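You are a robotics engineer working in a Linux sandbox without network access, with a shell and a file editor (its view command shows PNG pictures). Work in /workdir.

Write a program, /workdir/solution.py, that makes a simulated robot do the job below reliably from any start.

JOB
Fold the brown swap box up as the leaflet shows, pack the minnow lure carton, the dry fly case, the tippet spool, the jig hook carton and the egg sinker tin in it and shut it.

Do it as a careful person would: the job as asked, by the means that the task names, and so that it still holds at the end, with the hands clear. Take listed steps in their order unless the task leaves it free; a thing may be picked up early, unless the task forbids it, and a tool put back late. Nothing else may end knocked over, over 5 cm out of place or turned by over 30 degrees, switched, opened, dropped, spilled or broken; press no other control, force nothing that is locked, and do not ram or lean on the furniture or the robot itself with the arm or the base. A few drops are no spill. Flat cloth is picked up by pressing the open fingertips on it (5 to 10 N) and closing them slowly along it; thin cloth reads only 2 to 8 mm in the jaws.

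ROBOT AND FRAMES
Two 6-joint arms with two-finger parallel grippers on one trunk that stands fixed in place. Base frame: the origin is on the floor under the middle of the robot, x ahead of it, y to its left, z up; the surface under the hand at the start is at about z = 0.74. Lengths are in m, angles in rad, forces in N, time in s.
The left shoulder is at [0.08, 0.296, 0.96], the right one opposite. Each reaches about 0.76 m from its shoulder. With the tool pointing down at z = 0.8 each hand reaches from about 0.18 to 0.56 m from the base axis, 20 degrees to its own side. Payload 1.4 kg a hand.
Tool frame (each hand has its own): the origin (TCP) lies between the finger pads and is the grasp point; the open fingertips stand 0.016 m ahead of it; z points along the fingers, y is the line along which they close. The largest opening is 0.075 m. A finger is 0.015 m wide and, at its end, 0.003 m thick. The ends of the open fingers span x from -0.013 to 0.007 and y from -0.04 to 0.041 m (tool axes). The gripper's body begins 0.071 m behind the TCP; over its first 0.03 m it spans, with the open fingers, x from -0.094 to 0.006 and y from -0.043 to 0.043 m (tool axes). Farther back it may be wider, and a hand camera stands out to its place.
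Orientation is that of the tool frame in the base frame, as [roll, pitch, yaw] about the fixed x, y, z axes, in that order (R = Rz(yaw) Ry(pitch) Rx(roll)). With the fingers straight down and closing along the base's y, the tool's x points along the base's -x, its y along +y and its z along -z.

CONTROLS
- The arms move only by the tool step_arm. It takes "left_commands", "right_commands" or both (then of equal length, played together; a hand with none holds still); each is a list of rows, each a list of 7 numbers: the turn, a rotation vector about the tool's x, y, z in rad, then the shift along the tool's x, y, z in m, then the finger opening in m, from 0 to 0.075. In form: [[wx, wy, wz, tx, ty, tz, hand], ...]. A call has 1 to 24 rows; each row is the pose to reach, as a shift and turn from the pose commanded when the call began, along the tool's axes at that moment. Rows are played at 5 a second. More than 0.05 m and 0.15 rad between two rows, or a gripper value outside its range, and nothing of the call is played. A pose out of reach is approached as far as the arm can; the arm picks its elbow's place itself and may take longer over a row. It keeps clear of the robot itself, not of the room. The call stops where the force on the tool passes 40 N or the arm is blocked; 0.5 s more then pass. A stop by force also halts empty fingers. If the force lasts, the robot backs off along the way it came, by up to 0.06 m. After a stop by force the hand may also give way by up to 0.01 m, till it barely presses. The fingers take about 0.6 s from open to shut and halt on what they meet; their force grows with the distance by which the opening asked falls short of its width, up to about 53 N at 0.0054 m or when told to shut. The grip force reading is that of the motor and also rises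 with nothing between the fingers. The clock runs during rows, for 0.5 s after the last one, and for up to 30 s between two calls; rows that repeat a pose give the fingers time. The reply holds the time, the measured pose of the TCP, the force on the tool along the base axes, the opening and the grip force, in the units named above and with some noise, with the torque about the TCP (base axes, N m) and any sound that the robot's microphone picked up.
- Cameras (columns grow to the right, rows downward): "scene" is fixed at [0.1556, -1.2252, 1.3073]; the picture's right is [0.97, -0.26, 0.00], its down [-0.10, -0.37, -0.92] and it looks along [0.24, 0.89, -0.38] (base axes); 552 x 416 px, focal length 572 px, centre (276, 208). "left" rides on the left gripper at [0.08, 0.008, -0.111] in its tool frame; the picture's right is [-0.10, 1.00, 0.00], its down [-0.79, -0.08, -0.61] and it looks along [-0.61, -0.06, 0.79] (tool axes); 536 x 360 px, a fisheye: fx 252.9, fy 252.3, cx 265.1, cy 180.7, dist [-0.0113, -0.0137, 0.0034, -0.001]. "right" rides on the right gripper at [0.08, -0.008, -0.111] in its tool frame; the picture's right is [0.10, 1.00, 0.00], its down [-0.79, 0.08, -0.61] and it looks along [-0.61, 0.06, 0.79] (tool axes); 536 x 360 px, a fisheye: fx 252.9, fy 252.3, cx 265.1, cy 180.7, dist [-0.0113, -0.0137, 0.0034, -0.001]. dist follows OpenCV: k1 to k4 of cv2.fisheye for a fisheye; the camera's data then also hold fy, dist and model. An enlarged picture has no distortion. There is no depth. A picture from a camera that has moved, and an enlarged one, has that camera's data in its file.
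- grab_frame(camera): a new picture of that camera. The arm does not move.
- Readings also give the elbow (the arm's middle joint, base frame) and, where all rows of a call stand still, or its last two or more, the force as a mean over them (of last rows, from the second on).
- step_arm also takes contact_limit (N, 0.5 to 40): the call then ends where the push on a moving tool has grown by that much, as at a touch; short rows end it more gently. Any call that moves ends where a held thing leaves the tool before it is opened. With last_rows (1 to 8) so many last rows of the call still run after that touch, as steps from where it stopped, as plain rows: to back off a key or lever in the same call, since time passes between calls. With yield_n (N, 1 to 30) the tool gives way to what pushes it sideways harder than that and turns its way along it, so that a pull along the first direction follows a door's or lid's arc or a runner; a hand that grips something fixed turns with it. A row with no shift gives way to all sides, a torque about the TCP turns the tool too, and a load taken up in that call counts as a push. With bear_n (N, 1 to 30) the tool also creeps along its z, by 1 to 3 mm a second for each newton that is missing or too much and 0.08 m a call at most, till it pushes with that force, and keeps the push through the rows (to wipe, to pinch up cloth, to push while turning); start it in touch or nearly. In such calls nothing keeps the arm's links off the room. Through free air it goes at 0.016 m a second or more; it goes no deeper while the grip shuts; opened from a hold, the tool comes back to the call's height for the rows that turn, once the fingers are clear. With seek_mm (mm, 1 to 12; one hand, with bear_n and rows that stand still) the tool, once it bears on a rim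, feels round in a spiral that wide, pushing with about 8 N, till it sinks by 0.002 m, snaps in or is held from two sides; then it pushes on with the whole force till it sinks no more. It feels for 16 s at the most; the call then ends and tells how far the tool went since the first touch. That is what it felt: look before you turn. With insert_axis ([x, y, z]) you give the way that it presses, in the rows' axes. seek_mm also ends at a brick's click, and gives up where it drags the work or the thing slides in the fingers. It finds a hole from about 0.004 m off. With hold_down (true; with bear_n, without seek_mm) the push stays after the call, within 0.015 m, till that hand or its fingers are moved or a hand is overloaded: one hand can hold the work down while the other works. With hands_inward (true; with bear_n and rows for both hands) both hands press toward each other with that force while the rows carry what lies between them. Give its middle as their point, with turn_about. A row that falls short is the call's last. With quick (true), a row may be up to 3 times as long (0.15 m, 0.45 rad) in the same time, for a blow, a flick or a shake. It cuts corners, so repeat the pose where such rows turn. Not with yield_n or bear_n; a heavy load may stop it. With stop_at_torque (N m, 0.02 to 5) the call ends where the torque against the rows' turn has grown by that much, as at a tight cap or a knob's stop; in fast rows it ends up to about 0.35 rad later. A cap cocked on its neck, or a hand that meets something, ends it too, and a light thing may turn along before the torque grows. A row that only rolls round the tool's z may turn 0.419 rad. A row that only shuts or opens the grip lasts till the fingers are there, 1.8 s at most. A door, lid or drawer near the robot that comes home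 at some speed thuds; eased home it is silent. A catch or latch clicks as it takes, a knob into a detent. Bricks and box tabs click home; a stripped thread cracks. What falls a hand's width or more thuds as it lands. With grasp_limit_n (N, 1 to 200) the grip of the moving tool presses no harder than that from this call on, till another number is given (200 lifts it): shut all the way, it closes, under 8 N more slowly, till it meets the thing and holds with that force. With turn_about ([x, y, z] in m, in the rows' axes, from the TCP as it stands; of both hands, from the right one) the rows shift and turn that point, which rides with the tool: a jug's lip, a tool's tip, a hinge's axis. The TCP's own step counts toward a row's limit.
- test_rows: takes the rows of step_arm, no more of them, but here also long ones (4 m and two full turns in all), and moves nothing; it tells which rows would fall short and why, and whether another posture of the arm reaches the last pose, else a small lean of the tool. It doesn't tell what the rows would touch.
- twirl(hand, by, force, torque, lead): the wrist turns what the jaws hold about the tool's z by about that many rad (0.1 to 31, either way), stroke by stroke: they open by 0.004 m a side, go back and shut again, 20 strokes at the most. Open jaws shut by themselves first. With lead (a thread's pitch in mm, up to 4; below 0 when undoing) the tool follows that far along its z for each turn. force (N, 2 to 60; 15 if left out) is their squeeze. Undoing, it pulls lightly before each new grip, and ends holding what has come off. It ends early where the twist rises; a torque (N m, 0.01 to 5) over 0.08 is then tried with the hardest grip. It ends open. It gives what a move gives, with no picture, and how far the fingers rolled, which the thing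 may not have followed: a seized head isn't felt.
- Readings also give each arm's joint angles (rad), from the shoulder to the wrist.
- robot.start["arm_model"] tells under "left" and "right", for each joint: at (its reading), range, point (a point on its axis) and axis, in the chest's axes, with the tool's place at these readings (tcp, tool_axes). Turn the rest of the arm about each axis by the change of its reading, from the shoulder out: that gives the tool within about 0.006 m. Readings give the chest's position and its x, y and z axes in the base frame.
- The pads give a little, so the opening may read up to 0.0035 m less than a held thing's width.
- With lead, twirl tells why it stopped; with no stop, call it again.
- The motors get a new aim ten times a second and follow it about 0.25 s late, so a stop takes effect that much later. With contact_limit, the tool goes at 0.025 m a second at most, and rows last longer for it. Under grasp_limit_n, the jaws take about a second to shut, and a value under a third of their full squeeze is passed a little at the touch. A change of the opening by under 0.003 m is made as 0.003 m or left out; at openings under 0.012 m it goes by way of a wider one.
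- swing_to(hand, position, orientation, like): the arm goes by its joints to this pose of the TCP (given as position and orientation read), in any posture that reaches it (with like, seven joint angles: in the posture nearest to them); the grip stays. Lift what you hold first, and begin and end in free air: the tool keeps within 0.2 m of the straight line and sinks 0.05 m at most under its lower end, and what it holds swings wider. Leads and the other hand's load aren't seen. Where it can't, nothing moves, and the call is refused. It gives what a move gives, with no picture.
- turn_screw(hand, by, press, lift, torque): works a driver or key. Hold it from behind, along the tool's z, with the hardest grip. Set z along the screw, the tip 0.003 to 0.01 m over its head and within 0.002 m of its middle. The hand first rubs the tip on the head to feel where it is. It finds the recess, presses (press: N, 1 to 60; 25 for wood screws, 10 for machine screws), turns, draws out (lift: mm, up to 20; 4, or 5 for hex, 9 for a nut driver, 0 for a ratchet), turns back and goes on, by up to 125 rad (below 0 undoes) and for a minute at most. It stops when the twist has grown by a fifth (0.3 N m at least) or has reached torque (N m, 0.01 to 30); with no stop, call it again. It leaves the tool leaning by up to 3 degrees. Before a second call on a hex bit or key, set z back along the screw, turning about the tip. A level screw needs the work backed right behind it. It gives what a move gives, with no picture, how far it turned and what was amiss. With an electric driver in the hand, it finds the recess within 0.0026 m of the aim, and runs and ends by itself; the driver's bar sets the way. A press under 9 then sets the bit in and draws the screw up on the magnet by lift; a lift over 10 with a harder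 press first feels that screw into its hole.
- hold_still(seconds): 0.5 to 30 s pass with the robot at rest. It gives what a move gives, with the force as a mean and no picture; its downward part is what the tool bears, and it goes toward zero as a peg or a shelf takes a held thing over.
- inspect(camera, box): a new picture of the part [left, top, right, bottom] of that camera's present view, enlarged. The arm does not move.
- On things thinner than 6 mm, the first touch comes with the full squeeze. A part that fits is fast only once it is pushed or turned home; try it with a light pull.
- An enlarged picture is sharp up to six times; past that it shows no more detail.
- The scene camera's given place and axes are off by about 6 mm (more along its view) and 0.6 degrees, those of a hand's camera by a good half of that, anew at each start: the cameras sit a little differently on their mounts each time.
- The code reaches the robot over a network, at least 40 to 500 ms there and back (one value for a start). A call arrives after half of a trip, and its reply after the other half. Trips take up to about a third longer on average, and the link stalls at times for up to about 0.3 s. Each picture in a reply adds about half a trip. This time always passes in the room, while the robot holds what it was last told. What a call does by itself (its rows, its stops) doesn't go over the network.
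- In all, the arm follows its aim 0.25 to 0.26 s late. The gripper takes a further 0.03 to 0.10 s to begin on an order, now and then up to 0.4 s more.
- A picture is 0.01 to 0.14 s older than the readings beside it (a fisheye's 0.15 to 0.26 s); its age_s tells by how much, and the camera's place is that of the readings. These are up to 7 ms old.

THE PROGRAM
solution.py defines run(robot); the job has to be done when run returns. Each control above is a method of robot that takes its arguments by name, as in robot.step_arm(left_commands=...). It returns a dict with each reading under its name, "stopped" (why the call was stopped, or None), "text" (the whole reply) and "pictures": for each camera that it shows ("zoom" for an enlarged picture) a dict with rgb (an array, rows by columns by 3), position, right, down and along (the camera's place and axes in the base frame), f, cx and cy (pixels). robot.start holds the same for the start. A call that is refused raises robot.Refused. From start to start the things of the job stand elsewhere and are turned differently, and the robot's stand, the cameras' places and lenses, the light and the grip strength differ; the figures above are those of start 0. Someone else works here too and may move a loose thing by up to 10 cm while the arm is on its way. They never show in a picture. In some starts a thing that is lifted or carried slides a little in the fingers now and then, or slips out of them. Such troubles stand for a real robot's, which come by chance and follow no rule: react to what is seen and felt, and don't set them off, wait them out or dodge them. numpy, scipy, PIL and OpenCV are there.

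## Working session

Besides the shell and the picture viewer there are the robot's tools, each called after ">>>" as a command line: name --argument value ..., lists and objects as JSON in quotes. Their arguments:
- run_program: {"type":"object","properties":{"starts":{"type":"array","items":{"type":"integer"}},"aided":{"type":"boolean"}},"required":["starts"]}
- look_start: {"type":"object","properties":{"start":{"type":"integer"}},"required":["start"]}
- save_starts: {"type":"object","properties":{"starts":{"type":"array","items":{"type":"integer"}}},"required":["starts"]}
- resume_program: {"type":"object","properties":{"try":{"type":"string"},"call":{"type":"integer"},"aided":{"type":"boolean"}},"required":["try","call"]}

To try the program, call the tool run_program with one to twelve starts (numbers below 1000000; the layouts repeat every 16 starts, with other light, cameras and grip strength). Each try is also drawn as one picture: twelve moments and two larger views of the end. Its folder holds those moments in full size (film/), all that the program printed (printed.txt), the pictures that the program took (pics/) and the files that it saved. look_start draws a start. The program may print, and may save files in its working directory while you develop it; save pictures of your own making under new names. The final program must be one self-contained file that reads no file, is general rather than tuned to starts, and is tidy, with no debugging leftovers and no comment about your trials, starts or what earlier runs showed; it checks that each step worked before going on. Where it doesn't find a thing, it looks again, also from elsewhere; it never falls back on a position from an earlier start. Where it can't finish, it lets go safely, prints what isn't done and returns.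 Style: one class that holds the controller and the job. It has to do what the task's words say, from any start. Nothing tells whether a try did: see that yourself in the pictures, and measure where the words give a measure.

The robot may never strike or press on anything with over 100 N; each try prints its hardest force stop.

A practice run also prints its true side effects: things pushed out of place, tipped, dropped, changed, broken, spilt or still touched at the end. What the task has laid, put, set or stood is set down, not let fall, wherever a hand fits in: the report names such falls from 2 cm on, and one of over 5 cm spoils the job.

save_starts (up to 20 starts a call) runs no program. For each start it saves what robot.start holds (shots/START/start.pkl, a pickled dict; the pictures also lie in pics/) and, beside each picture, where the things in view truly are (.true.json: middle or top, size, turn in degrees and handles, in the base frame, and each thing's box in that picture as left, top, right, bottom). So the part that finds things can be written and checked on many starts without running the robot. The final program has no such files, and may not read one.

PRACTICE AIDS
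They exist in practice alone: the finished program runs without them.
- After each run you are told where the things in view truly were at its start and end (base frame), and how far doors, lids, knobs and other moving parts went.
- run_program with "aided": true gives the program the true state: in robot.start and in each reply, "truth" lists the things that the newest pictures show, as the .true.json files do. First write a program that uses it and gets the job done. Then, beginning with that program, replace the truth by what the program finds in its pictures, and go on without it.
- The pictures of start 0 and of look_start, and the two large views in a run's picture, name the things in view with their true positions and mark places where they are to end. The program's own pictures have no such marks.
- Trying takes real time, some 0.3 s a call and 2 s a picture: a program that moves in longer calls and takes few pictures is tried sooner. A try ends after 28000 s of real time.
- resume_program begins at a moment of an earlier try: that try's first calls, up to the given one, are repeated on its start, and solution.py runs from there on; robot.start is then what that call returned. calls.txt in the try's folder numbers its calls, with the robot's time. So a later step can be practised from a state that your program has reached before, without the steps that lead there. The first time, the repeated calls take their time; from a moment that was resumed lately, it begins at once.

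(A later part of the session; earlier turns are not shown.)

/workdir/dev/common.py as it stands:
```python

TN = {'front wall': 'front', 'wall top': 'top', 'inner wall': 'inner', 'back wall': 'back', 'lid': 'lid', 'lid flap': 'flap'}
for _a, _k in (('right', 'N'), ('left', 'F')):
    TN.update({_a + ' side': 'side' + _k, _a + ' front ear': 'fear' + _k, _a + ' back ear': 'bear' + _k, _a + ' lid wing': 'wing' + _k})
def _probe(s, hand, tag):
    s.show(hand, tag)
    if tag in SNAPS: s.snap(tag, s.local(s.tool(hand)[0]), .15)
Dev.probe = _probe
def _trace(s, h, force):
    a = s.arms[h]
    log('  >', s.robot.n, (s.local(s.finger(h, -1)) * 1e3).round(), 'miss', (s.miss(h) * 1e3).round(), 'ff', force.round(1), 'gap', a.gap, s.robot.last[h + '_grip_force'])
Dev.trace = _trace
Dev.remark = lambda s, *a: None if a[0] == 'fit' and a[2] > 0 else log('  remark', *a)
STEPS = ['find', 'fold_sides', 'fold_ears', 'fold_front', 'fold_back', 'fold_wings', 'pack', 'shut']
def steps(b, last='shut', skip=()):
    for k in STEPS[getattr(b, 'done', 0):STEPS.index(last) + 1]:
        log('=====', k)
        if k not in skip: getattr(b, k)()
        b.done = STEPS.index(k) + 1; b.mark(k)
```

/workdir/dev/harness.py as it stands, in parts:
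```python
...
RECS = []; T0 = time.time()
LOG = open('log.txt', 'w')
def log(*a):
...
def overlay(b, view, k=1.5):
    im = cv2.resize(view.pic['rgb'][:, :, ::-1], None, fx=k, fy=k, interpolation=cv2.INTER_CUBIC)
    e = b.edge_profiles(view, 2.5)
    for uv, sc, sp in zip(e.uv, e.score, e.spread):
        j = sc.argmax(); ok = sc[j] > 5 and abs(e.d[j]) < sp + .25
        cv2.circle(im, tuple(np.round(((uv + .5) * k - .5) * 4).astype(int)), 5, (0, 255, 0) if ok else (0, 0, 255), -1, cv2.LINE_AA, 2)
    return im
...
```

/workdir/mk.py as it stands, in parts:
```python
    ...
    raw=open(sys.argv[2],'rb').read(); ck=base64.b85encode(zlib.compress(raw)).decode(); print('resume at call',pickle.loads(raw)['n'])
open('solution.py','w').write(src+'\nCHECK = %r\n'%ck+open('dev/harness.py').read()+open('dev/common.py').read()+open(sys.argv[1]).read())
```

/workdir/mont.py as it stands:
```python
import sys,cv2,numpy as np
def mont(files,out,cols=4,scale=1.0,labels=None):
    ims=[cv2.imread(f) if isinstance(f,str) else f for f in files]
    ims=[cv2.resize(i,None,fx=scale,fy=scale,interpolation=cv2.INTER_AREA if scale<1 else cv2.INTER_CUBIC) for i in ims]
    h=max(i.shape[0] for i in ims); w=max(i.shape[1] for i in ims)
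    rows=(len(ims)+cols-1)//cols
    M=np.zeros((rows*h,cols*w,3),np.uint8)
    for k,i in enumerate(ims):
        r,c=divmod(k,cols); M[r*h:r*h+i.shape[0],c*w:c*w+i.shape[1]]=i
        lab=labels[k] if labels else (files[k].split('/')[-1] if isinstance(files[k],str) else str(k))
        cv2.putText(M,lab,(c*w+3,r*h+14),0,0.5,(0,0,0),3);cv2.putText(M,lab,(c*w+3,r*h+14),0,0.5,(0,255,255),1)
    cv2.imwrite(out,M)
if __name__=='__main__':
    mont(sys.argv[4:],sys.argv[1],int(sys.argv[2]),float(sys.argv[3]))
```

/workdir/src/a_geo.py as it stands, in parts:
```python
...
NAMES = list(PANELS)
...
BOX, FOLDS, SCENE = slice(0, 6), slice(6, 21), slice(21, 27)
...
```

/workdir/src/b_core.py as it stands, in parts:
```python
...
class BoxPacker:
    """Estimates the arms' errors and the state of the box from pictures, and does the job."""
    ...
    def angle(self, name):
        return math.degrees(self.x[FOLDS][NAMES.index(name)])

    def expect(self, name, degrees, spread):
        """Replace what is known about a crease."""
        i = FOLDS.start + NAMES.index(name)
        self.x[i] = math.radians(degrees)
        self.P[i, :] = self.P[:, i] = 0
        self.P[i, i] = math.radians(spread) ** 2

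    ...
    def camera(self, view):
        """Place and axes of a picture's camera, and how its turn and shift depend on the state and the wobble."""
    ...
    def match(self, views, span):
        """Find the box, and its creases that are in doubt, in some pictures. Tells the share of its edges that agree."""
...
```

```bash
cd /workdir && python3 mont.py v/a.jpg 3 0.8 runs/052_start15/s_0345* runs/052_start15/s_0351* runs/052_start15/s_0360* runs/052_start15/o_0367_scene.jpg runs/052_start15/s_0408* runs/052_start15/s_0461*; grep -n "^  >" runs/052_start15/log.txt | awk '$3>=323 && $3<=345' | cut -c1-130; python3 rc.py 052 15 338 361 left v | cut -c1-170
```

```text
107:  > 325 [-3. 86. 70.] miss [-3.  3. -7.] ff [-0. -2.  0.] gap 0.0 36.0
108:  > 326 [-0. 76. 78.] miss [-0. -2.  1.] ff [ 0.1 -3.2  0.4] gap 0.0 35.9
109:  > 327 [-0. 70. 79.] miss [-0. -2.  3.] ff [ 0.1 -4.  -0.6] gap 0.004 0.2
110:  > 328 [-0. 65. 77.] miss [-0. -3.  4.] ff [ 0.1 -4.6 -2.3] gap 0.0108 0.1
111:  > 329 [ 1. 58. 75.] miss [ 1. -4.  4.] ff [ 0.3 -3.9 -3.6] gap 0.0216 0.4
112:  > 330 [ 1. 55. 71.] miss [ 1. -3.  4.] ff [ 0.3 -2.6 -4.6] gap 0.0349 0.6
113:  > 331 [ 3. 51. 67.] miss [ 3. -3.  3.] ff [ 0.2 -1.5 -5.5] gap 0.0497 1.7
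114:  > 332 [ 2. 47. 59.] miss [ 2. -4. -0.] ff [-0. -2. -6.] gap 0.0468 1.5
115:  > 333 [ 2. 46. 54.] miss [ 2. -3.  1.] ff [-0.3 -4.  -5.9] gap 0.041 1.1
116:  > 334 [ 2. 44. 50.] miss [ 2. -3.  3.] ff [-0.5 -4.  -6. ] gap 0.041 1.5
117:  > 335 [ 2. 43. 46.] miss [ 2. -3.  5.] ff [-0.6 -4.  -6.4] gap 0.041 0.8
118:  > 336 [ 2. 45. 41.] miss [ 2. -2.  5.] ff [-0.7 -4.  -7.6] gap 0.0385 1.4
119:  > 337 [ 2. 47. 36.] miss [ 2. -2.  5.] ff [-0.7 -4.  -9. ] gap 0.0356 0.6
120:  > 338 [ 2. 48. 34.] miss [ 2. -3.  7.] ff [-0.7 -3.  -8.5] gap 0.0335 5.1
122:  > 339 [ 2. 53. 32.] miss [0. 0. 0.] ff [-0.  -2.  -4.3] gap 0.0288 5.4
124:  > 340 [ 2. 57. 31.] miss [0. 0. 0.] ff [-0. -1. -3.] gap 0.0245 6.1
125:  > 341 [ 3. 61. 28.] miss [ 2. -2. 10.] ff [-0. -1. -3.] gap 0.0202 5.5
126:  > 342 [ 3. 64. 27.] miss [ 3. -3. 10.] ff [-0. -1. -3.] gap 0.0162 9.1
127:  > 343 [ 3. 65. 28.] miss [ 3. -5. 11.] ff [-0. -1. -3.] gap 0.0155 30.7
338 tip [397.8 -25.4  28.5] cmd- [-16.  10. -37.] z [-0.   -0.33 -0.95] yz -19.1 dq [21. 71. 12. -7. 50.  1.] F [-2.7  5.1 10. ] ff [-0.7 -3.  -8.5] gap 0.0335
339 tip [398.6 -22.2  29.8] cmd- [ -7.   0. -26.] z [-0.01 -0.26 -0.97] yz -15.0 dq [ 22.  50.   8. -32.  39.  16.] F [1.7 0.2 1.2] ff [-0.  -2.  -4.3] gap 0.0288
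340 tip [399.1 -20.8  29.4] cmd- [ -6.   3. -24.] z [ 0.   -0.18 -0.98] yz -10.2 dq [ 14.  49.   4. -20.  30.  10.] F [ 1.4 -1.1  0.6] ff [-0. -1. -3.] gap 0.0245
341 tip [398.8 -18.7  27. ] cmd- [ -5.   2. -22.] z [ 0.01 -0.09 -1.  ] yz -5.1 dq [  8.  49.  -1. -19.  10.   6.] F [-4.7  4.   7.3] ff [-0. -1. -3.] gap 0.0202
342 tip [399.  -17.4  27.2] cmd- [ -5.   1. -23.] z [ 0.01 -0.02 -1.  ] yz -0.9 dq [  8.  48.   1. -22.  11.   9.] F [-8.7  9.3  7. ] ff [-0. -1. -3.] gap 0.0162
343 tip [399.7 -16.9  27.7] cmd- [  1.   4. -14.] z [ 0.02 -0.02 -1.  ] yz -1.3 dq [ -2.  23.  15. -31.  12.  -7.] F [-1.2  1.7  3.6] ff [-0. -1. -3.] gap 0.0155
344 tip [399.8 -15.7  25.4] cmd- [ -9.  19. -48.] z [ 0.02 -0.02 -1.  ] yz -1.1 dq [ -4.  87.  36. -50.  38. -11.] F [ 1.9 -0.2 16.8] ff [ 0.  0. -8.] gap 0.0155
346 tip [400.2 -16.8  23.7] cmd- [ -4.  11. -22.] z [ 0.01 -0.02 -1.  ] yz -1.2 dq [ -4.  32.  29. -26.  19.  -9.] F [-2.1  1.6  5.8] ff [0. 0. 0.] gap 0.0187
347 tip [400.8 -18.3  23.6] cmd- [ -9.  14. -42.] z [-0.01  0.04 -1.  ] yz 2.2 dq [ 16.  67.  46. -52.  68.  18.] F [-1.3  5.5 13.1] ff [ 0.  0. -8.] gap 0.0166
349 tip [400.5 -18.4  19.1] cmd- [-2.  6. -4.] z [ 0.01 -0.04 -1.  ] yz -2.2 dq [-1. -0. 18. -3. 14. -2.] F [ 6.2 -4.6  2.6] ff [0. 0. 0.] gap 0.0184
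350 tip [403.1 -16.2  18.4] cmd- [-11.  10. -37.] z [ 0.01  0.11 -0.99] yz 6.2 dq [ 11.  67.  29. -35.  34.  21.] F [-4.7  7.6 11.2] ff [ 0.  0. -8.] gap 0.0101
352 tip [400.8 -18.2  15.2] cmd- [-3.  5. -1.] z [ 0.02 -0.03 -1.  ] yz -1.4 dq [-6. -4. 15.  5. -2. -5.] F [ 3.4 -3.5  0.9] ff [0. 0. 0.] gap 0.0202
353 tip [400.5 -15.9  15.7] cmd- [ -9.  11. -34.] z [ 0.01  0.07 -1.  ] yz 3.9 dq [  7.  55.  39. -41.  35.  12.] F [-7.8  6.3  9.8] ff [ 0.  0. -8.] gap 0.009
355 tip [399.5 -18.5  11.9] cmd- [-1.  6.  2.] z [ 0.01 -0.03 -1.  ] yz -1.4 dq [ -6. -13.  18.   5.   2.  -7.] F [ 3.6 -5.2  0.4] ff [0. 0. 0.] gap 0.0198
356 tip [402.8 -16.3  15.7] cmd- [-10.   8. -35.] z [ 0.01  0.14 -0.99] yz 7.9 dq [ 14.  52.  45. -45.  40.  37.] F [-5.3  8.9  8.8] ff [ 0.  0. -8.] gap 0.0101
358 tip [397.2 -19.8   7.9] cmd- [1. 7. 6.] z [ 0.   -0.02 -1.  ] yz -1.2 dq [-11. -25.  24.   4.   2.  -9.] F [ 4.6 -5.7  0.4] ff [0. 0. 0.] gap 0.0205
359 tip [397.9 -15.9   8.1] cmd- [ -6.  11. -26.] z [-0.    0.07 -1.  ] yz 4.0 dq [  5.  42.  32. -29.  39.  14.] F [-5.8  6.6  6.5] ff [ 0.  0. -8.] gap 0.009
361 tip [396.3 -18.5   6.7] cmd- [2. 6. 7.] z [-0.   -0.02 -1.  ] yz -1.0 dq [-10. -27.  22.   2.   2. -11.] F [ 5.  -6.1 -1.3] ff [0. 0. 0.] gap 0.0198
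338 plat 28 122.0 [0.311 0.019 0.904] axis 28 188.0 [0.311 0.019 0.904] q [0.61 0.9  1.36 0.68 1.3  0.64] [0.25 0.17 1.12]
338 plat 28 106.0 [0.301 0.018 0.873] axis 25 189.0 [0.437 0.034 0.936] q [0.63 0.97 1.37 0.68 1.34 0.64] [0.25 0.16 1.11]
339 plat 28 125.0 [0.313 0.013 0.908] axis 28 179.0 [0.313 0.013 0.908] q [0.62 0.93 1.28 0.78 1.35 0.64] [0.25 0.17 1.12]
339 plat 28 113.0 [0.307 0.006 0.884] axis 25 186.0 [0.441 0.022 0.951] q [0.64 0.98 1.29 0.75 1.39 0.65] [0.25 0.16 1.11]
340 plat 28 124.0 [0.312 0.002 0.91 ] axis 28 174.0 [0.312 0.002 0.91 ] q [0.64 0.96 1.2  0.86 1.43 0.65] [0.25 0.16 1.11]
340 plat 28 114.0 [ 0.307 -0.001  0.887] axis 28 179.0 [ 0.307 -0.001  0.887] q [0.66 1.01 1.2  0.84 1.46 0.66] [0.25 0.15 1.1 ]
341 plat 28 122.0 [ 0.31  -0.008  0.908] axis 28 168.0 [ 0.31  -0.008  0.908] q [0.67 1.01 1.11 0.95 1.51 0.68] [0.25 0.15 1.1 ]
341 plat 28 114.0 [ 0.307 -0.01   0.887] axis 28 172.0 [ 0.307 -0.01   0.887] q [0.68 1.06 1.11 0.93 1.52 0.68] [0.25 0.14 1.09]
342 plat 28 122.0 [ 0.31  -0.017  0.909] axis 28 159.0 [ 0.31  -0.017  0.909] q [0.69 1.06 1.01 1.05 1.56 0.69] [0.25 0.14 1.09]
342 plat 28 114.0 [ 0.307 -0.019  0.887] axis 28 163.0 [ 0.307 -0.019  0.887] q [0.7  1.11 1.01 1.03 1.57 0.7 ] [0.26 0.14 1.08]
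343 plat 28 123.0 [ 0.31  -0.015  0.908] axis 28 161.0 [ 0.31  -0.015  0.908] q [0.68 1.05 1.03 1.03 1.56 0.69] [0.25 0.14 1.09]
343 plat 28 120.0 [ 0.311 -0.013  0.894] axis 28 165.0 [ 0.311 -0.013  0.894] q [0.68 1.07 1.04 1.   1.57 0.68] [0.26 0.14 1.09]
344 plat 28 123.0 [ 0.311 -0.014  0.906] axis 28 161.0 [ 0.311 -0.014  0.906] q [0.68 1.05 1.03 1.03 1.56 0.69] [0.25 0.14 1.09]
344 plat 28 112.0 [ 0.307 -0.005  0.861] axis 28 169.0 [ 0.307 -0.005  0.861] q [0.68 1.14 1.06 0.98 1.6  0.68] [0.26 0.14 1.07]
346 plat 28 123.0 [ 0.312 -0.015  0.905] axis 28 160.0 [ 0.312 -0.015  0.905] q [0.68 1.06 1.01 1.03 1.56 0.69] [0.25 0.14 1.09]
346 plat 28 117.0 [ 0.31  -0.009  0.885] axis 28 164.0 [ 0.31  -0.009  0.885] q [0.68 1.1  1.04 1.01 1.58 0.68] [0.26 0.14 1.08]
347 plat 28 126.0 [ 0.314 -0.025  0.907] axis 28 144.0 [ 0.314 -0.025  0.907] q [0.7  1.15 0.85 1.17 1.59 0.7 ] [0.26 0.13 1.07]
347 plat 28 110.0 [ 0.305 -0.025  0.863] axis 28 156.0 [ 0.305 -0.025  0.863] q [0.71 1.22 0.89 1.12 1.66 0.72] [0.26 0.12 1.05]
349 plat 28 123.0 [ 0.313 -0.014  0.901] axis 28 162.0 [ 0.313 -0.014  0.901] q [0.68 1.07 1.02 1.01 1.54 0.68] [0.26 0.14 1.09]
349 plat 28 120.0 [ 0.311 -0.011  0.897] axis 28 163.0 [ 0.311 -0.011  0.897] q [0.68 1.07 1.04 1.01 1.56 0.68] [0.26 0.14 1.09]
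350 plat 28 123.0 [ 0.313 -0.033  0.899] axis 28 139.0 [ 0.313 -0.033  0.899] q [0.72 1.21 0.75 1.23 1.66 0.72] [0.26 0.12 1.05]
350 plat 28 111.0 [ 0.306 -0.033  0.862] axis 28 148.0 [ 0.306 -0.033  0.862] q [0.73 1.27 0.78 1.2  1.69 0.74] [0.26 0.12 1.04]
352 plat 28 121.0 [ 0.312 -0.015  0.897] axis 28 164.0 [ 0.312 -0.015  0.897] q [0.68 1.07 1.03 1.   1.56 0.68] [0.25 0.14 1.09]
352 plat 28 120.0 [ 0.311 -0.011  0.897] axis 28 163.0 [ 0.311 -0.011  0.897] q [0.68 1.07 1.04 1.01 1.56 0.68] [0.26 0.14 1.09]
353 plat 28 121.0 [ 0.312 -0.027  0.897] axis 28 148.0 [ 0.312 -0.027  0.897] q [0.71 1.16 0.86 1.16 1.62 0.71] [0.26 0.13 1.07]
353 plat 28 110.0 [ 0.305 -0.025  0.863] axis 28 156.0 [ 0.305 -0.025  0.863] q [0.71 1.22 0.89 1.12 1.66 0.72] [0.26 0.12 1.05]
355 plat 28 120.0 [ 0.312 -0.016  0.895] axis 28 164.0 [ 0.312 -0.016  0.895] q [0.68 1.08 1.02 1.   1.56 0.68] [0.26 0.14 1.09]
355 plat 28 120.0 [ 0.311 -0.011  0.897] axis 28 163.0 [ 0.311 -0.011  0.897] q [0.68 1.07 1.04 1.01 1.56 0.68] [0.26 0.14 1.09]
356 plat 28 123.0 [ 0.314 -0.036  0.896] axis 28 129.0 [ 0.314 -0.036  0.896] q [0.72 1.27 0.65 1.3  1.68 0.72] [0.26 0.12 1.04]
356 plat 28 111.0 [ 0.306 -0.038  0.86 ] axis 28 141.0 [ 0.306 -0.038  0.86 ] q [0.74 1.32 0.69 1.26 1.72 0.75] [0.26 0.11 1.03]
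358 plat 28 118.0 [ 0.31  -0.017  0.891] axis 28 164.0 [ 0.31  -0.017  0.891] q [0.69 1.09 1.02 1.   1.56 0.69] [0.26 0.14 1.08]
358 plat 28 120.0 [ 0.311 -0.011  0.897] axis 28 163.0 [ 0.311 -0.011  0.897] q [0.68 1.07 1.04 1.01 1.56 0.68] [0.26 0.14 1.09]
359 plat 28 118.0 [ 0.311 -0.027  0.89 ] axis 28 149.0 [ 0.311 -0.027  0.89 ] q [0.71 1.18 0.86 1.14 1.62 0.71] [0.26 0.13 1.06]
359 plat 28 110.0 [ 0.305 -0.025  0.863] axis 28 156.0 [ 0.305 -0.025  0.863] q [0.71 1.22 0.89 1.12 1.66 0.72] [0.26 0.12 1.05]
361 plat 28 118.0 [ 0.31  -0.017  0.89 ] axis 28 164.0 [ 0.31  -0.017  0.89 ] q [0.69 1.09 1.02 1.01 1.56 0.69] [0.26 0.14 1.08]
361 plat 28 120.0 [ 0.311 -0.011  0.897] axis 28 163.0 [ 0.311 -0.011  0.897] q [0.68 1.07 1.04 1.01 1.56 0.68] [0.26 0.14 1.09]
```

View /workdir/v/a.jpg

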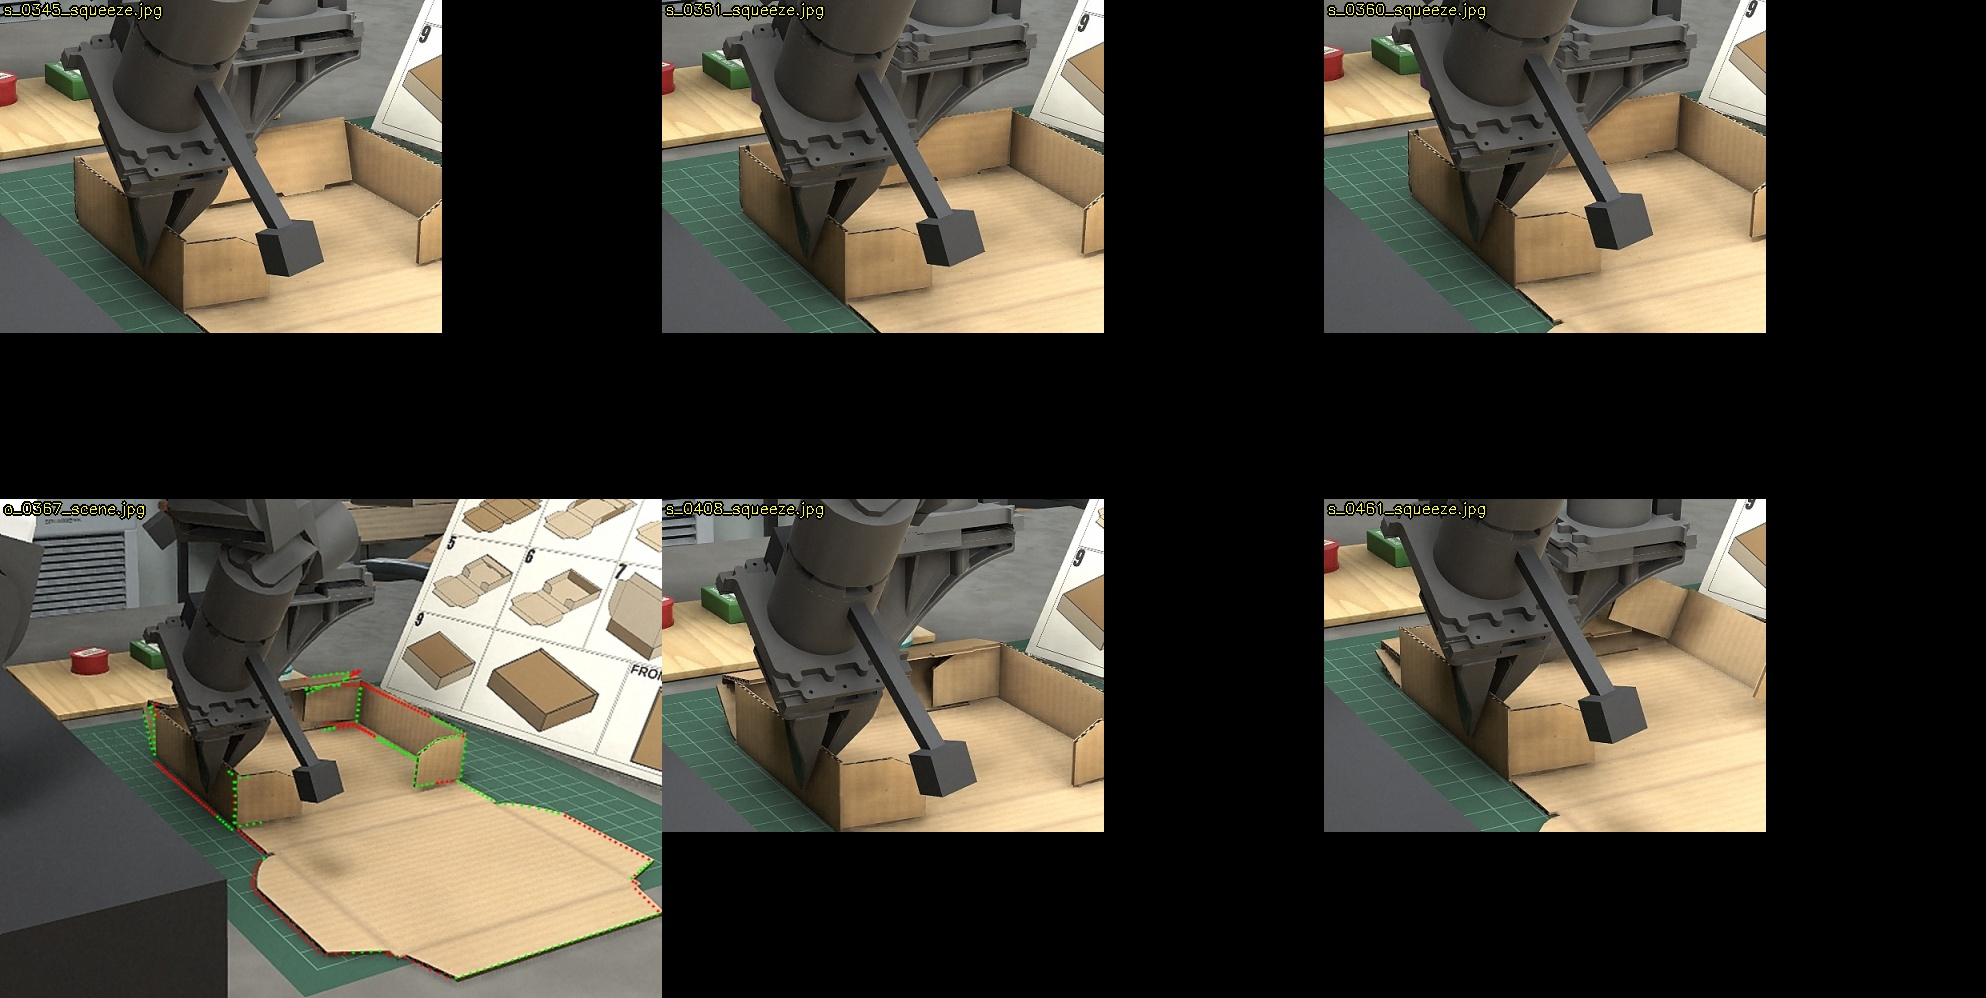

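```bash
cd /workdir && for s in 15 8; do echo "== $s"; grep -A1 "squeeze left\|click" runs/052_start$s/log.txt | grep -v "^--" | sed 's/ t [0-9.]* tip/ /; s/miss.* F / /; s/bearF.*front/front/; s/\[ */[/g; s/  */ /g' | grep -v "^ >" | head -$([ $s = 15 ] && echo 12 || echo 24) | cut -c1-150; done
```

```text
== 15
# 344 squeeze left [3.6 74. 25.2] [1.9 -0.2 16.8] gap 0.0155 grip 51.1
 squeeze front 90 inner 60 fearF 90 sideF 90 bearN 83 fearN 90 sideN 90 top 97 ([0.403, -0.09, 0.742], 179.0, 0)
# 347 squeeze left [4.6 71.4 23.4] [-1.3 5.5 13.1] gap 0.0166 grip 49.0
 squeeze front 91 inner 70 fearF 91 sideF 89 bearN 83 fearN 91 sideN 90 top 88 ([0.404, -0.091, 0.741], 179.0, 0)
# 350 squeeze left [6.9 73.5 18.3] [-4.7 7.6 11.2] gap 0.0101 grip 51.2
 squeeze front 91 inner 110 fearF 90 sideF 89 bearN 83 fearN 90 sideN 90 top 70 ([0.405, -0.094, 0.741], 178.0, 0)
# 353 squeeze left [4.2 73.8 15.5] [-7.8 6.3 9.8] gap 0.009 grip 50.9
 squeeze front 91 inner 110 fearF 90 sideF 88 bearN 83 fearN 90 sideN 90 top 70 ([0.405, -0.092, 0.742], 179.0, 0)
# 356 squeeze left [6.6 73.4 15.6] [-5.3 8.9 8.8] gap 0.0101 grip 50.6
 squeeze back 2 front 91 inner 106 fearF 90 sideF 88 bearN 83 fearN 90 sideN 90 top 75 ([0.407, -0.094, 0.744], 178.0, 2)
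# 359 squeeze left [1.7 73.8 7.9] [-5.8 6.6 6.5] gap 0.009 grip 51.1
 squeeze front 91 inner 110 fearF 90 sideF 88 bearN 83 fearN 90 sideN 90 top 70 ([0.406, -0.093, 0.742], 179.0, 0)
== 8
# 394 squeeze left [0.7 72.9 21.7] [-4.3 5.8 14.2] gap 0.0156 grip 54.6
 squeeze front 89 inner 70 fearF 90 sideF 89 bearN 86 fearN 90 sideN 90 top 91 ([0.396, -0.168, 0.742], 180.0, 0)
# 397 squeeze left [1.9 71.6 22.2] [-1.9 7.7 11.3] gap 0.0164 grip 49.5
 squeeze front 91 inner 75 fearF 92 sideF 89 bearN 86 fearN 93 sideN 90 top 85 ([0.397, -0.168, 0.741], 180.0, 0)
# 400 squeeze left [4.4 74.5 16.7] [-4.3 10. 8.9] gap 0.0101 grip 54.2
 squeeze front 91 inner 108 fearF 90 sideF 88 bearN 86 fearN 90 sideN 90 top 72 ([0.397, -0.17, 0.742], 179.0, 0)
# 403 squeeze left [2.8 74.5 13.3] [-4.5 8.2 9.3] gap 0.009 grip 55.0
 squeeze front 91 inner 109 fearF 90 sideF 88 bearN 86 fearN 90 sideN 90 top 71 ([0.397, -0.17, 0.742], 179.0, 0)
# 406 squeeze left [4.7 73.5 16.6] [0.3 3.6 8.4] gap 0.0101 grip 54.6
 squeeze back 3 front 91 inner 106 fearF 90 sideF 88 bearN 86 fearN 90 sideN 90 top 74 ([0.399, -0.17, 0.745], 179.0, 3)
# 409 squeeze left [-2.3 74.7 6.4] [-1.7 4.1 6.2] gap 0.009 grip 55.0
 squeeze back 1 front 91 inner 108 fearF 90 sideF 88 bearN 86 fearN 90 sideN 90 top 73 ([0.398, -0.17, 0.743], 179.0, 1)
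# 454 squeeze left [-8.1 78.5 4. ] [1. -5.2 8.9] gap 0.0086 grip 55.0
 squeeze front 90 inner 102 fearF 90 sideF 89 bearN 86 fearN 90 sideN 91 top 79 ([0.397, -0.172, 0.741], 179.0, 0)
# 457 TEXT ['heard: click, click']
# 457 squeeze left [-5. 77.8 4.4] [-4.5 10.1 5.3] gap 0.009 grip 54.6
 squeeze front 91 inner 100 fearF 90 sideF 89 bearN 86 fearN 90 sideN 91 top 80 ([0.398, -0.172, 0.742], 179.0, 0)
```

```bash
cd /workdir
cat > off.py <<'EOF'
"""offline replay of saved looks"""
import pickle, glob, sys, re
src = ''.join(open('src/%s.py' % k).read() for k in ('a_geo', 'b_core', 'c_fold', 'd_lid'))
exec(src)
CHECK = None
import builtins
_h = open('dev/harness.py').read().replace("open('log.txt', 'w')", "sys.stdout")
exec(_h); exec(open('dev/common.py').read())
def load(path):
    d = pickle.load(open(path, 'rb'))
    b = BoxPacker.__new__(BoxPacker)
    b.x, b.P, b.arms = d['x'].copy(), d['P'].copy(), d['arms']
    views = []
    for v in d['views']:
        v = SimpleNamespace(**v); v.rgb = v.pic['rgb'].astype(np.float32); v.wobble = np.zeros(6); views.append(v)
    T = {TN[k]: t['now'] for k, t in d['truth'].items() if k in TN}
    fresh = {TN[k] for k, t in d['truth'].items() if k in TN and t['n'] >= d['n'] - 3}
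    return b, views, T, fresh, d
def doubtful(b):
    return [k for k, v in zip(NAMES, np.diag(b.P)[FOLDS]) if v > math.radians(4) ** 2]
EOF
cat > t18.py <<'EOF'
from off import *
for f in sorted(glob.glob('runs/052*/m_*_16.pkl')):
    b, views, T, fresh, d = load(f)
    D = doubtful(b)
    if D: print(f[9:-7].replace('start',''), [v.camera[0] for v in views], ' '.join('%s %.0f±%.0f/%.0f%s' % (k, b.angle(k), math.degrees(b.P[6+NAMES.index(k),6+NAMES.index(k)]**.5), T[k], '' if k in fresh else '?') for k in D))
EOF
python3 t18.py | cut -c1-130; ls runs/05[01]*/m_* | wc -l
```

```text
14/m_0062 ['s', 'r'] sideN 19±5/23
14/m_0146 ['s', 'r'] sideF 19±5/24
14/m_0189 ['s', 'r'] sideF 84±8/87 fearF -12±5/-13 bearF -12±5/-13
14/m_0253 ['s', 'r'] sideN 84±8/84 fearN -12±5/-1 bearN -12±5/-1
14/m_0258 ['s', 'r'] fearN -13±5/-1
14/m_0267 ['s', 'r'] bearN 70±38/84
14/m_0280 ['s', 'r'] bearF 70±38/85
14/m_0306 ['s', 'l'] fearN 70±38/83
14/m_0347 ['s', 'l'] fearF 70±38/87
14/m_0389 ['s', 'l'] front 42±17/44
15/m_0090 ['s', 'r'] sideF 19±5/23
15/m_0132 ['s', 'r'] sideF 84±8/85 fearF -12±5/-6 bearF -12±5/-6
15/m_0173 ['s', 'r'] sideN 19±5/23
15/m_0213 ['s', 'r'] sideN 84±8/83 fearN -12±5/-1 bearN -12±5/-1
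15/m_0227 ['s', 'r'] bearN 70±38/83
15/m_0240 ['s', 'r'] bearF 70±38/82
15/m_0264 ['s', 'l'] fearN 70±38/87
15/m_0277 ['s', 'l'] fearF 70±38/83
15/m_0317 ['s', 'l'] front 42±17/44
15/m_0367 ['s', 'l'] front 65±12/53 top 55±20/55 inner 55±25/62
15/m_0374 ['s', 'r'] top 61±9/55 inner 35±9/62
15/m_0385 ['s', 'l'] top 60±5/55 inner 56±5/62
15/m_0430 ['s', 'l'] front 65±12/43 top 55±20/56 inner 55±25/63
15/m_0435 ['s', 'l'] top 52±9/56 inner 66±8/63
15/m_0480 ['s', 'l'] front 65±12/17 top 55±20/50 inner 55±25/57
15/m_0487 ['s', 'r'] top 39±13/50 inner 76±13/57
15/m_0498 ['s', 'l'] top 40±12/50 inner 74±12/57
15/m_0542 ['s', 'l'] front 65±12/15 top 55±20/47 inner 55±25/53
7/m_0066 ['s', 'r'] sideF 2±5/0
7/m_0085 ['s', 'r'] sideF 2±5/1
7/m_0105 ['s', 'r'] sideF 3±5/4
7/m_0124 ['s', 'r'] sideF 6±5/6
7/m_0142 ['s', 'r'] sideF 19±5/16
7/m_0185 ['s', 'r'] sideF 84±8/85 fearF -12±5/-7 bearF -12±5/-7
7/m_0193 ['s', 'r'] bearF -6±5/-7
7/m_0245 ['s', 'r'] sideN 19±5/22
7/m_0286 ['s', 'r'] sideN 84±8/86 fearN -12±5/-9 bearN -12±5/-9
7/m_0328 ['s', 'r'] bearN 70±38/85
7/m_0340 ['s', 'r'] bearF 70±38/3
7/m_0379 ['s', 'r'] bearF 70±38/83
7/m_0404 ['s', 'l'] fearN 70±38/89
7/m_0445 ['s', 'l'] fearF 70±38/76
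7/m_0457 ['s', 'l'] fearF 70±38/76
7/m_0469 ['s', 'l'] fearF 70±38/76
7/m_0481 ['s', 'l'] fearF 70±38/77
8/m_0060 ['s', 'r'] sideN 19±5/23
8/m_0154 ['s', 'r'] sideF 19±5/16
8/m_0198 ['s', 'r'] sideF 84±8/85 fearF -12±5/-6 bearF -12±5/-6
8/m_0257 ['s', 'r'] sideN 84±8/83 fearN -12±5/-1 bearN -12±5/-1
8/m_0271 ['s', 'r'] bearN 70±38/86
8/m_0284 ['s', 'r'] bearF 70±38/84
8/m_0309 ['s', 'l'] fearN 70±38/85
8/m_0322 ['s', 'l'] fearF 70±38/87
8/m_0367 ['s', 'l'] front 42±17/45
8/m_0417 ['s', 'l'] front 65±12/90 top 55±20/77 inner 55±25/102
8/m_0424 ['s', 'r'] top 66±8/77 inner 96±8/102
8/m_0433 ['s', 'l'] top 74±5/78 inner 102±5/101
8/m_0501 ['s', 'r'] back 33±16/-0? lid 18±14/3
8/m_0504 ['s', 'r'] front 90±20/90 top 81±20/80 inner 98±20/100 back 33±20/-0? lid 18±20/3 flap -3±20/2 sideF 89±20/89? fearF 90±2
8/m_0507 ['s', 'r'] front 90±20/90 top 81±20/80 inner 98±20/100 back 33±20/-0? lid 18±20/3 flap -3±20/2 sideF 89±20/89? fearF 90±2
8/m_0517 ['s', 'l'] front 67±19/89 top 90±15/80 inner 94±10/99 sideF 89±20/89 fearF 90±20/90 bearF 82±20/83? fearN 84±6/90 bearN 8
8/m_0521 ['s', 'l'] front 67±20/89 top 90±20/80 inner 94±20/99 back 50±20/-0? lid 72±20/1 flap 42±20/1 sideF 89±20/89? fearF 90±20
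8/m_0525 ['s', 'l'] front 67±20/89 top 90±20/80 inner 94±20/99 back 50±20/28 lid 72±20/1 flap 42±20/1 sideF 89±20/89? fearF 90±20/
144
```

```bash
cd /workdir && cat > t19.py <<'EOF'
from off import *
for f in sorted(glob.glob('runs/052*/m_*_16.pkl')):
    b, views, T, fresh, d = load(f)
    D = doubtful(b)
    if D and len(D) < 5:
        r = b.match(views, .016)
        bad = [k for k in D if abs(b.angle(k) - T[k]) > 4]
        if bad: print(f[9:-7].replace('start',''), '%.2f' % r, ' '.join('%s %.0f/%.0f' % (k, b.angle(k), T[k]) for k in D))
EOF
time python3 t19.py
```

```text
14/m_0253 0.91 sideN 83/84 fearN -13/-1 bearN -2/-1
14/m_0389 0.85 front 69/44
15/m_0277 0.94 fearF 78/83
15/m_0367 0.84 front 56/53 top 61/55 inner 35/62
15/m_0374 0.75 top 60/55 inner 56/62
15/m_0385 0.93 top 47/55 inner 70/62
15/m_0435 0.89 top 50/56 inner 73/63
15/m_0480 0.70 front 36/17 top 39/50 inner 76/57
15/m_0487 0.59 top 39/50 inner 76/57
15/m_0498 0.70 top 42/50 inner 63/57
15/m_0542 0.88 front 49/15 top 27/47 inner 11/53
7/m_0328 0.89 bearN 94/85
7/m_0404 0.89 fearN 81/89
8/m_0257 0.97 sideN 82/83 fearN -11/-1 bearN -2/-1
8/m_0309 0.83 fearN 116/85
8/m_0367 0.83 front 66/45
8/m_0417 0.68 front 85/90 top 66/77 inner 96/102
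8/m_0433 0.86 top 71/78 inner 107/101
8/m_0501 0.54 back 33/-0 lid 18/3
real	0m17.738s
user	0m27.180s
sys	0m0.100s
```

```bash
cd /workdir && cat > t20.py <<'EOF'
from off import *
ims = []
for tag in sys.argv[2:]:
    b, views, T, fresh, d = load(glob.glob('runs/%s_start%s/m_%s_16.pkl' % tuple(tag.split('/')))[0])
    if sys.argv[1] == 'true':
        for k in T: b.expect(k, T[k], .3)
    r = b.match(views, .016)
    row = [cv2.resize(overlay(b, v), (800, 560)) for v in views[:2]]
    cv2.putText(row[0], tag + ' %.2f' % r, (5, 20), 0, .7, (0, 255, 255), 2)
    ims.append(np.hstack(row + [np.zeros_like(row[0])] * (2 - len(row))))
cv2.imwrite('v/a.jpg', np.vstack(ims))
EOF
python3 t20.py true 052/14/0389 052/8/0309 052/8/0257
```

```text
(no output)
```

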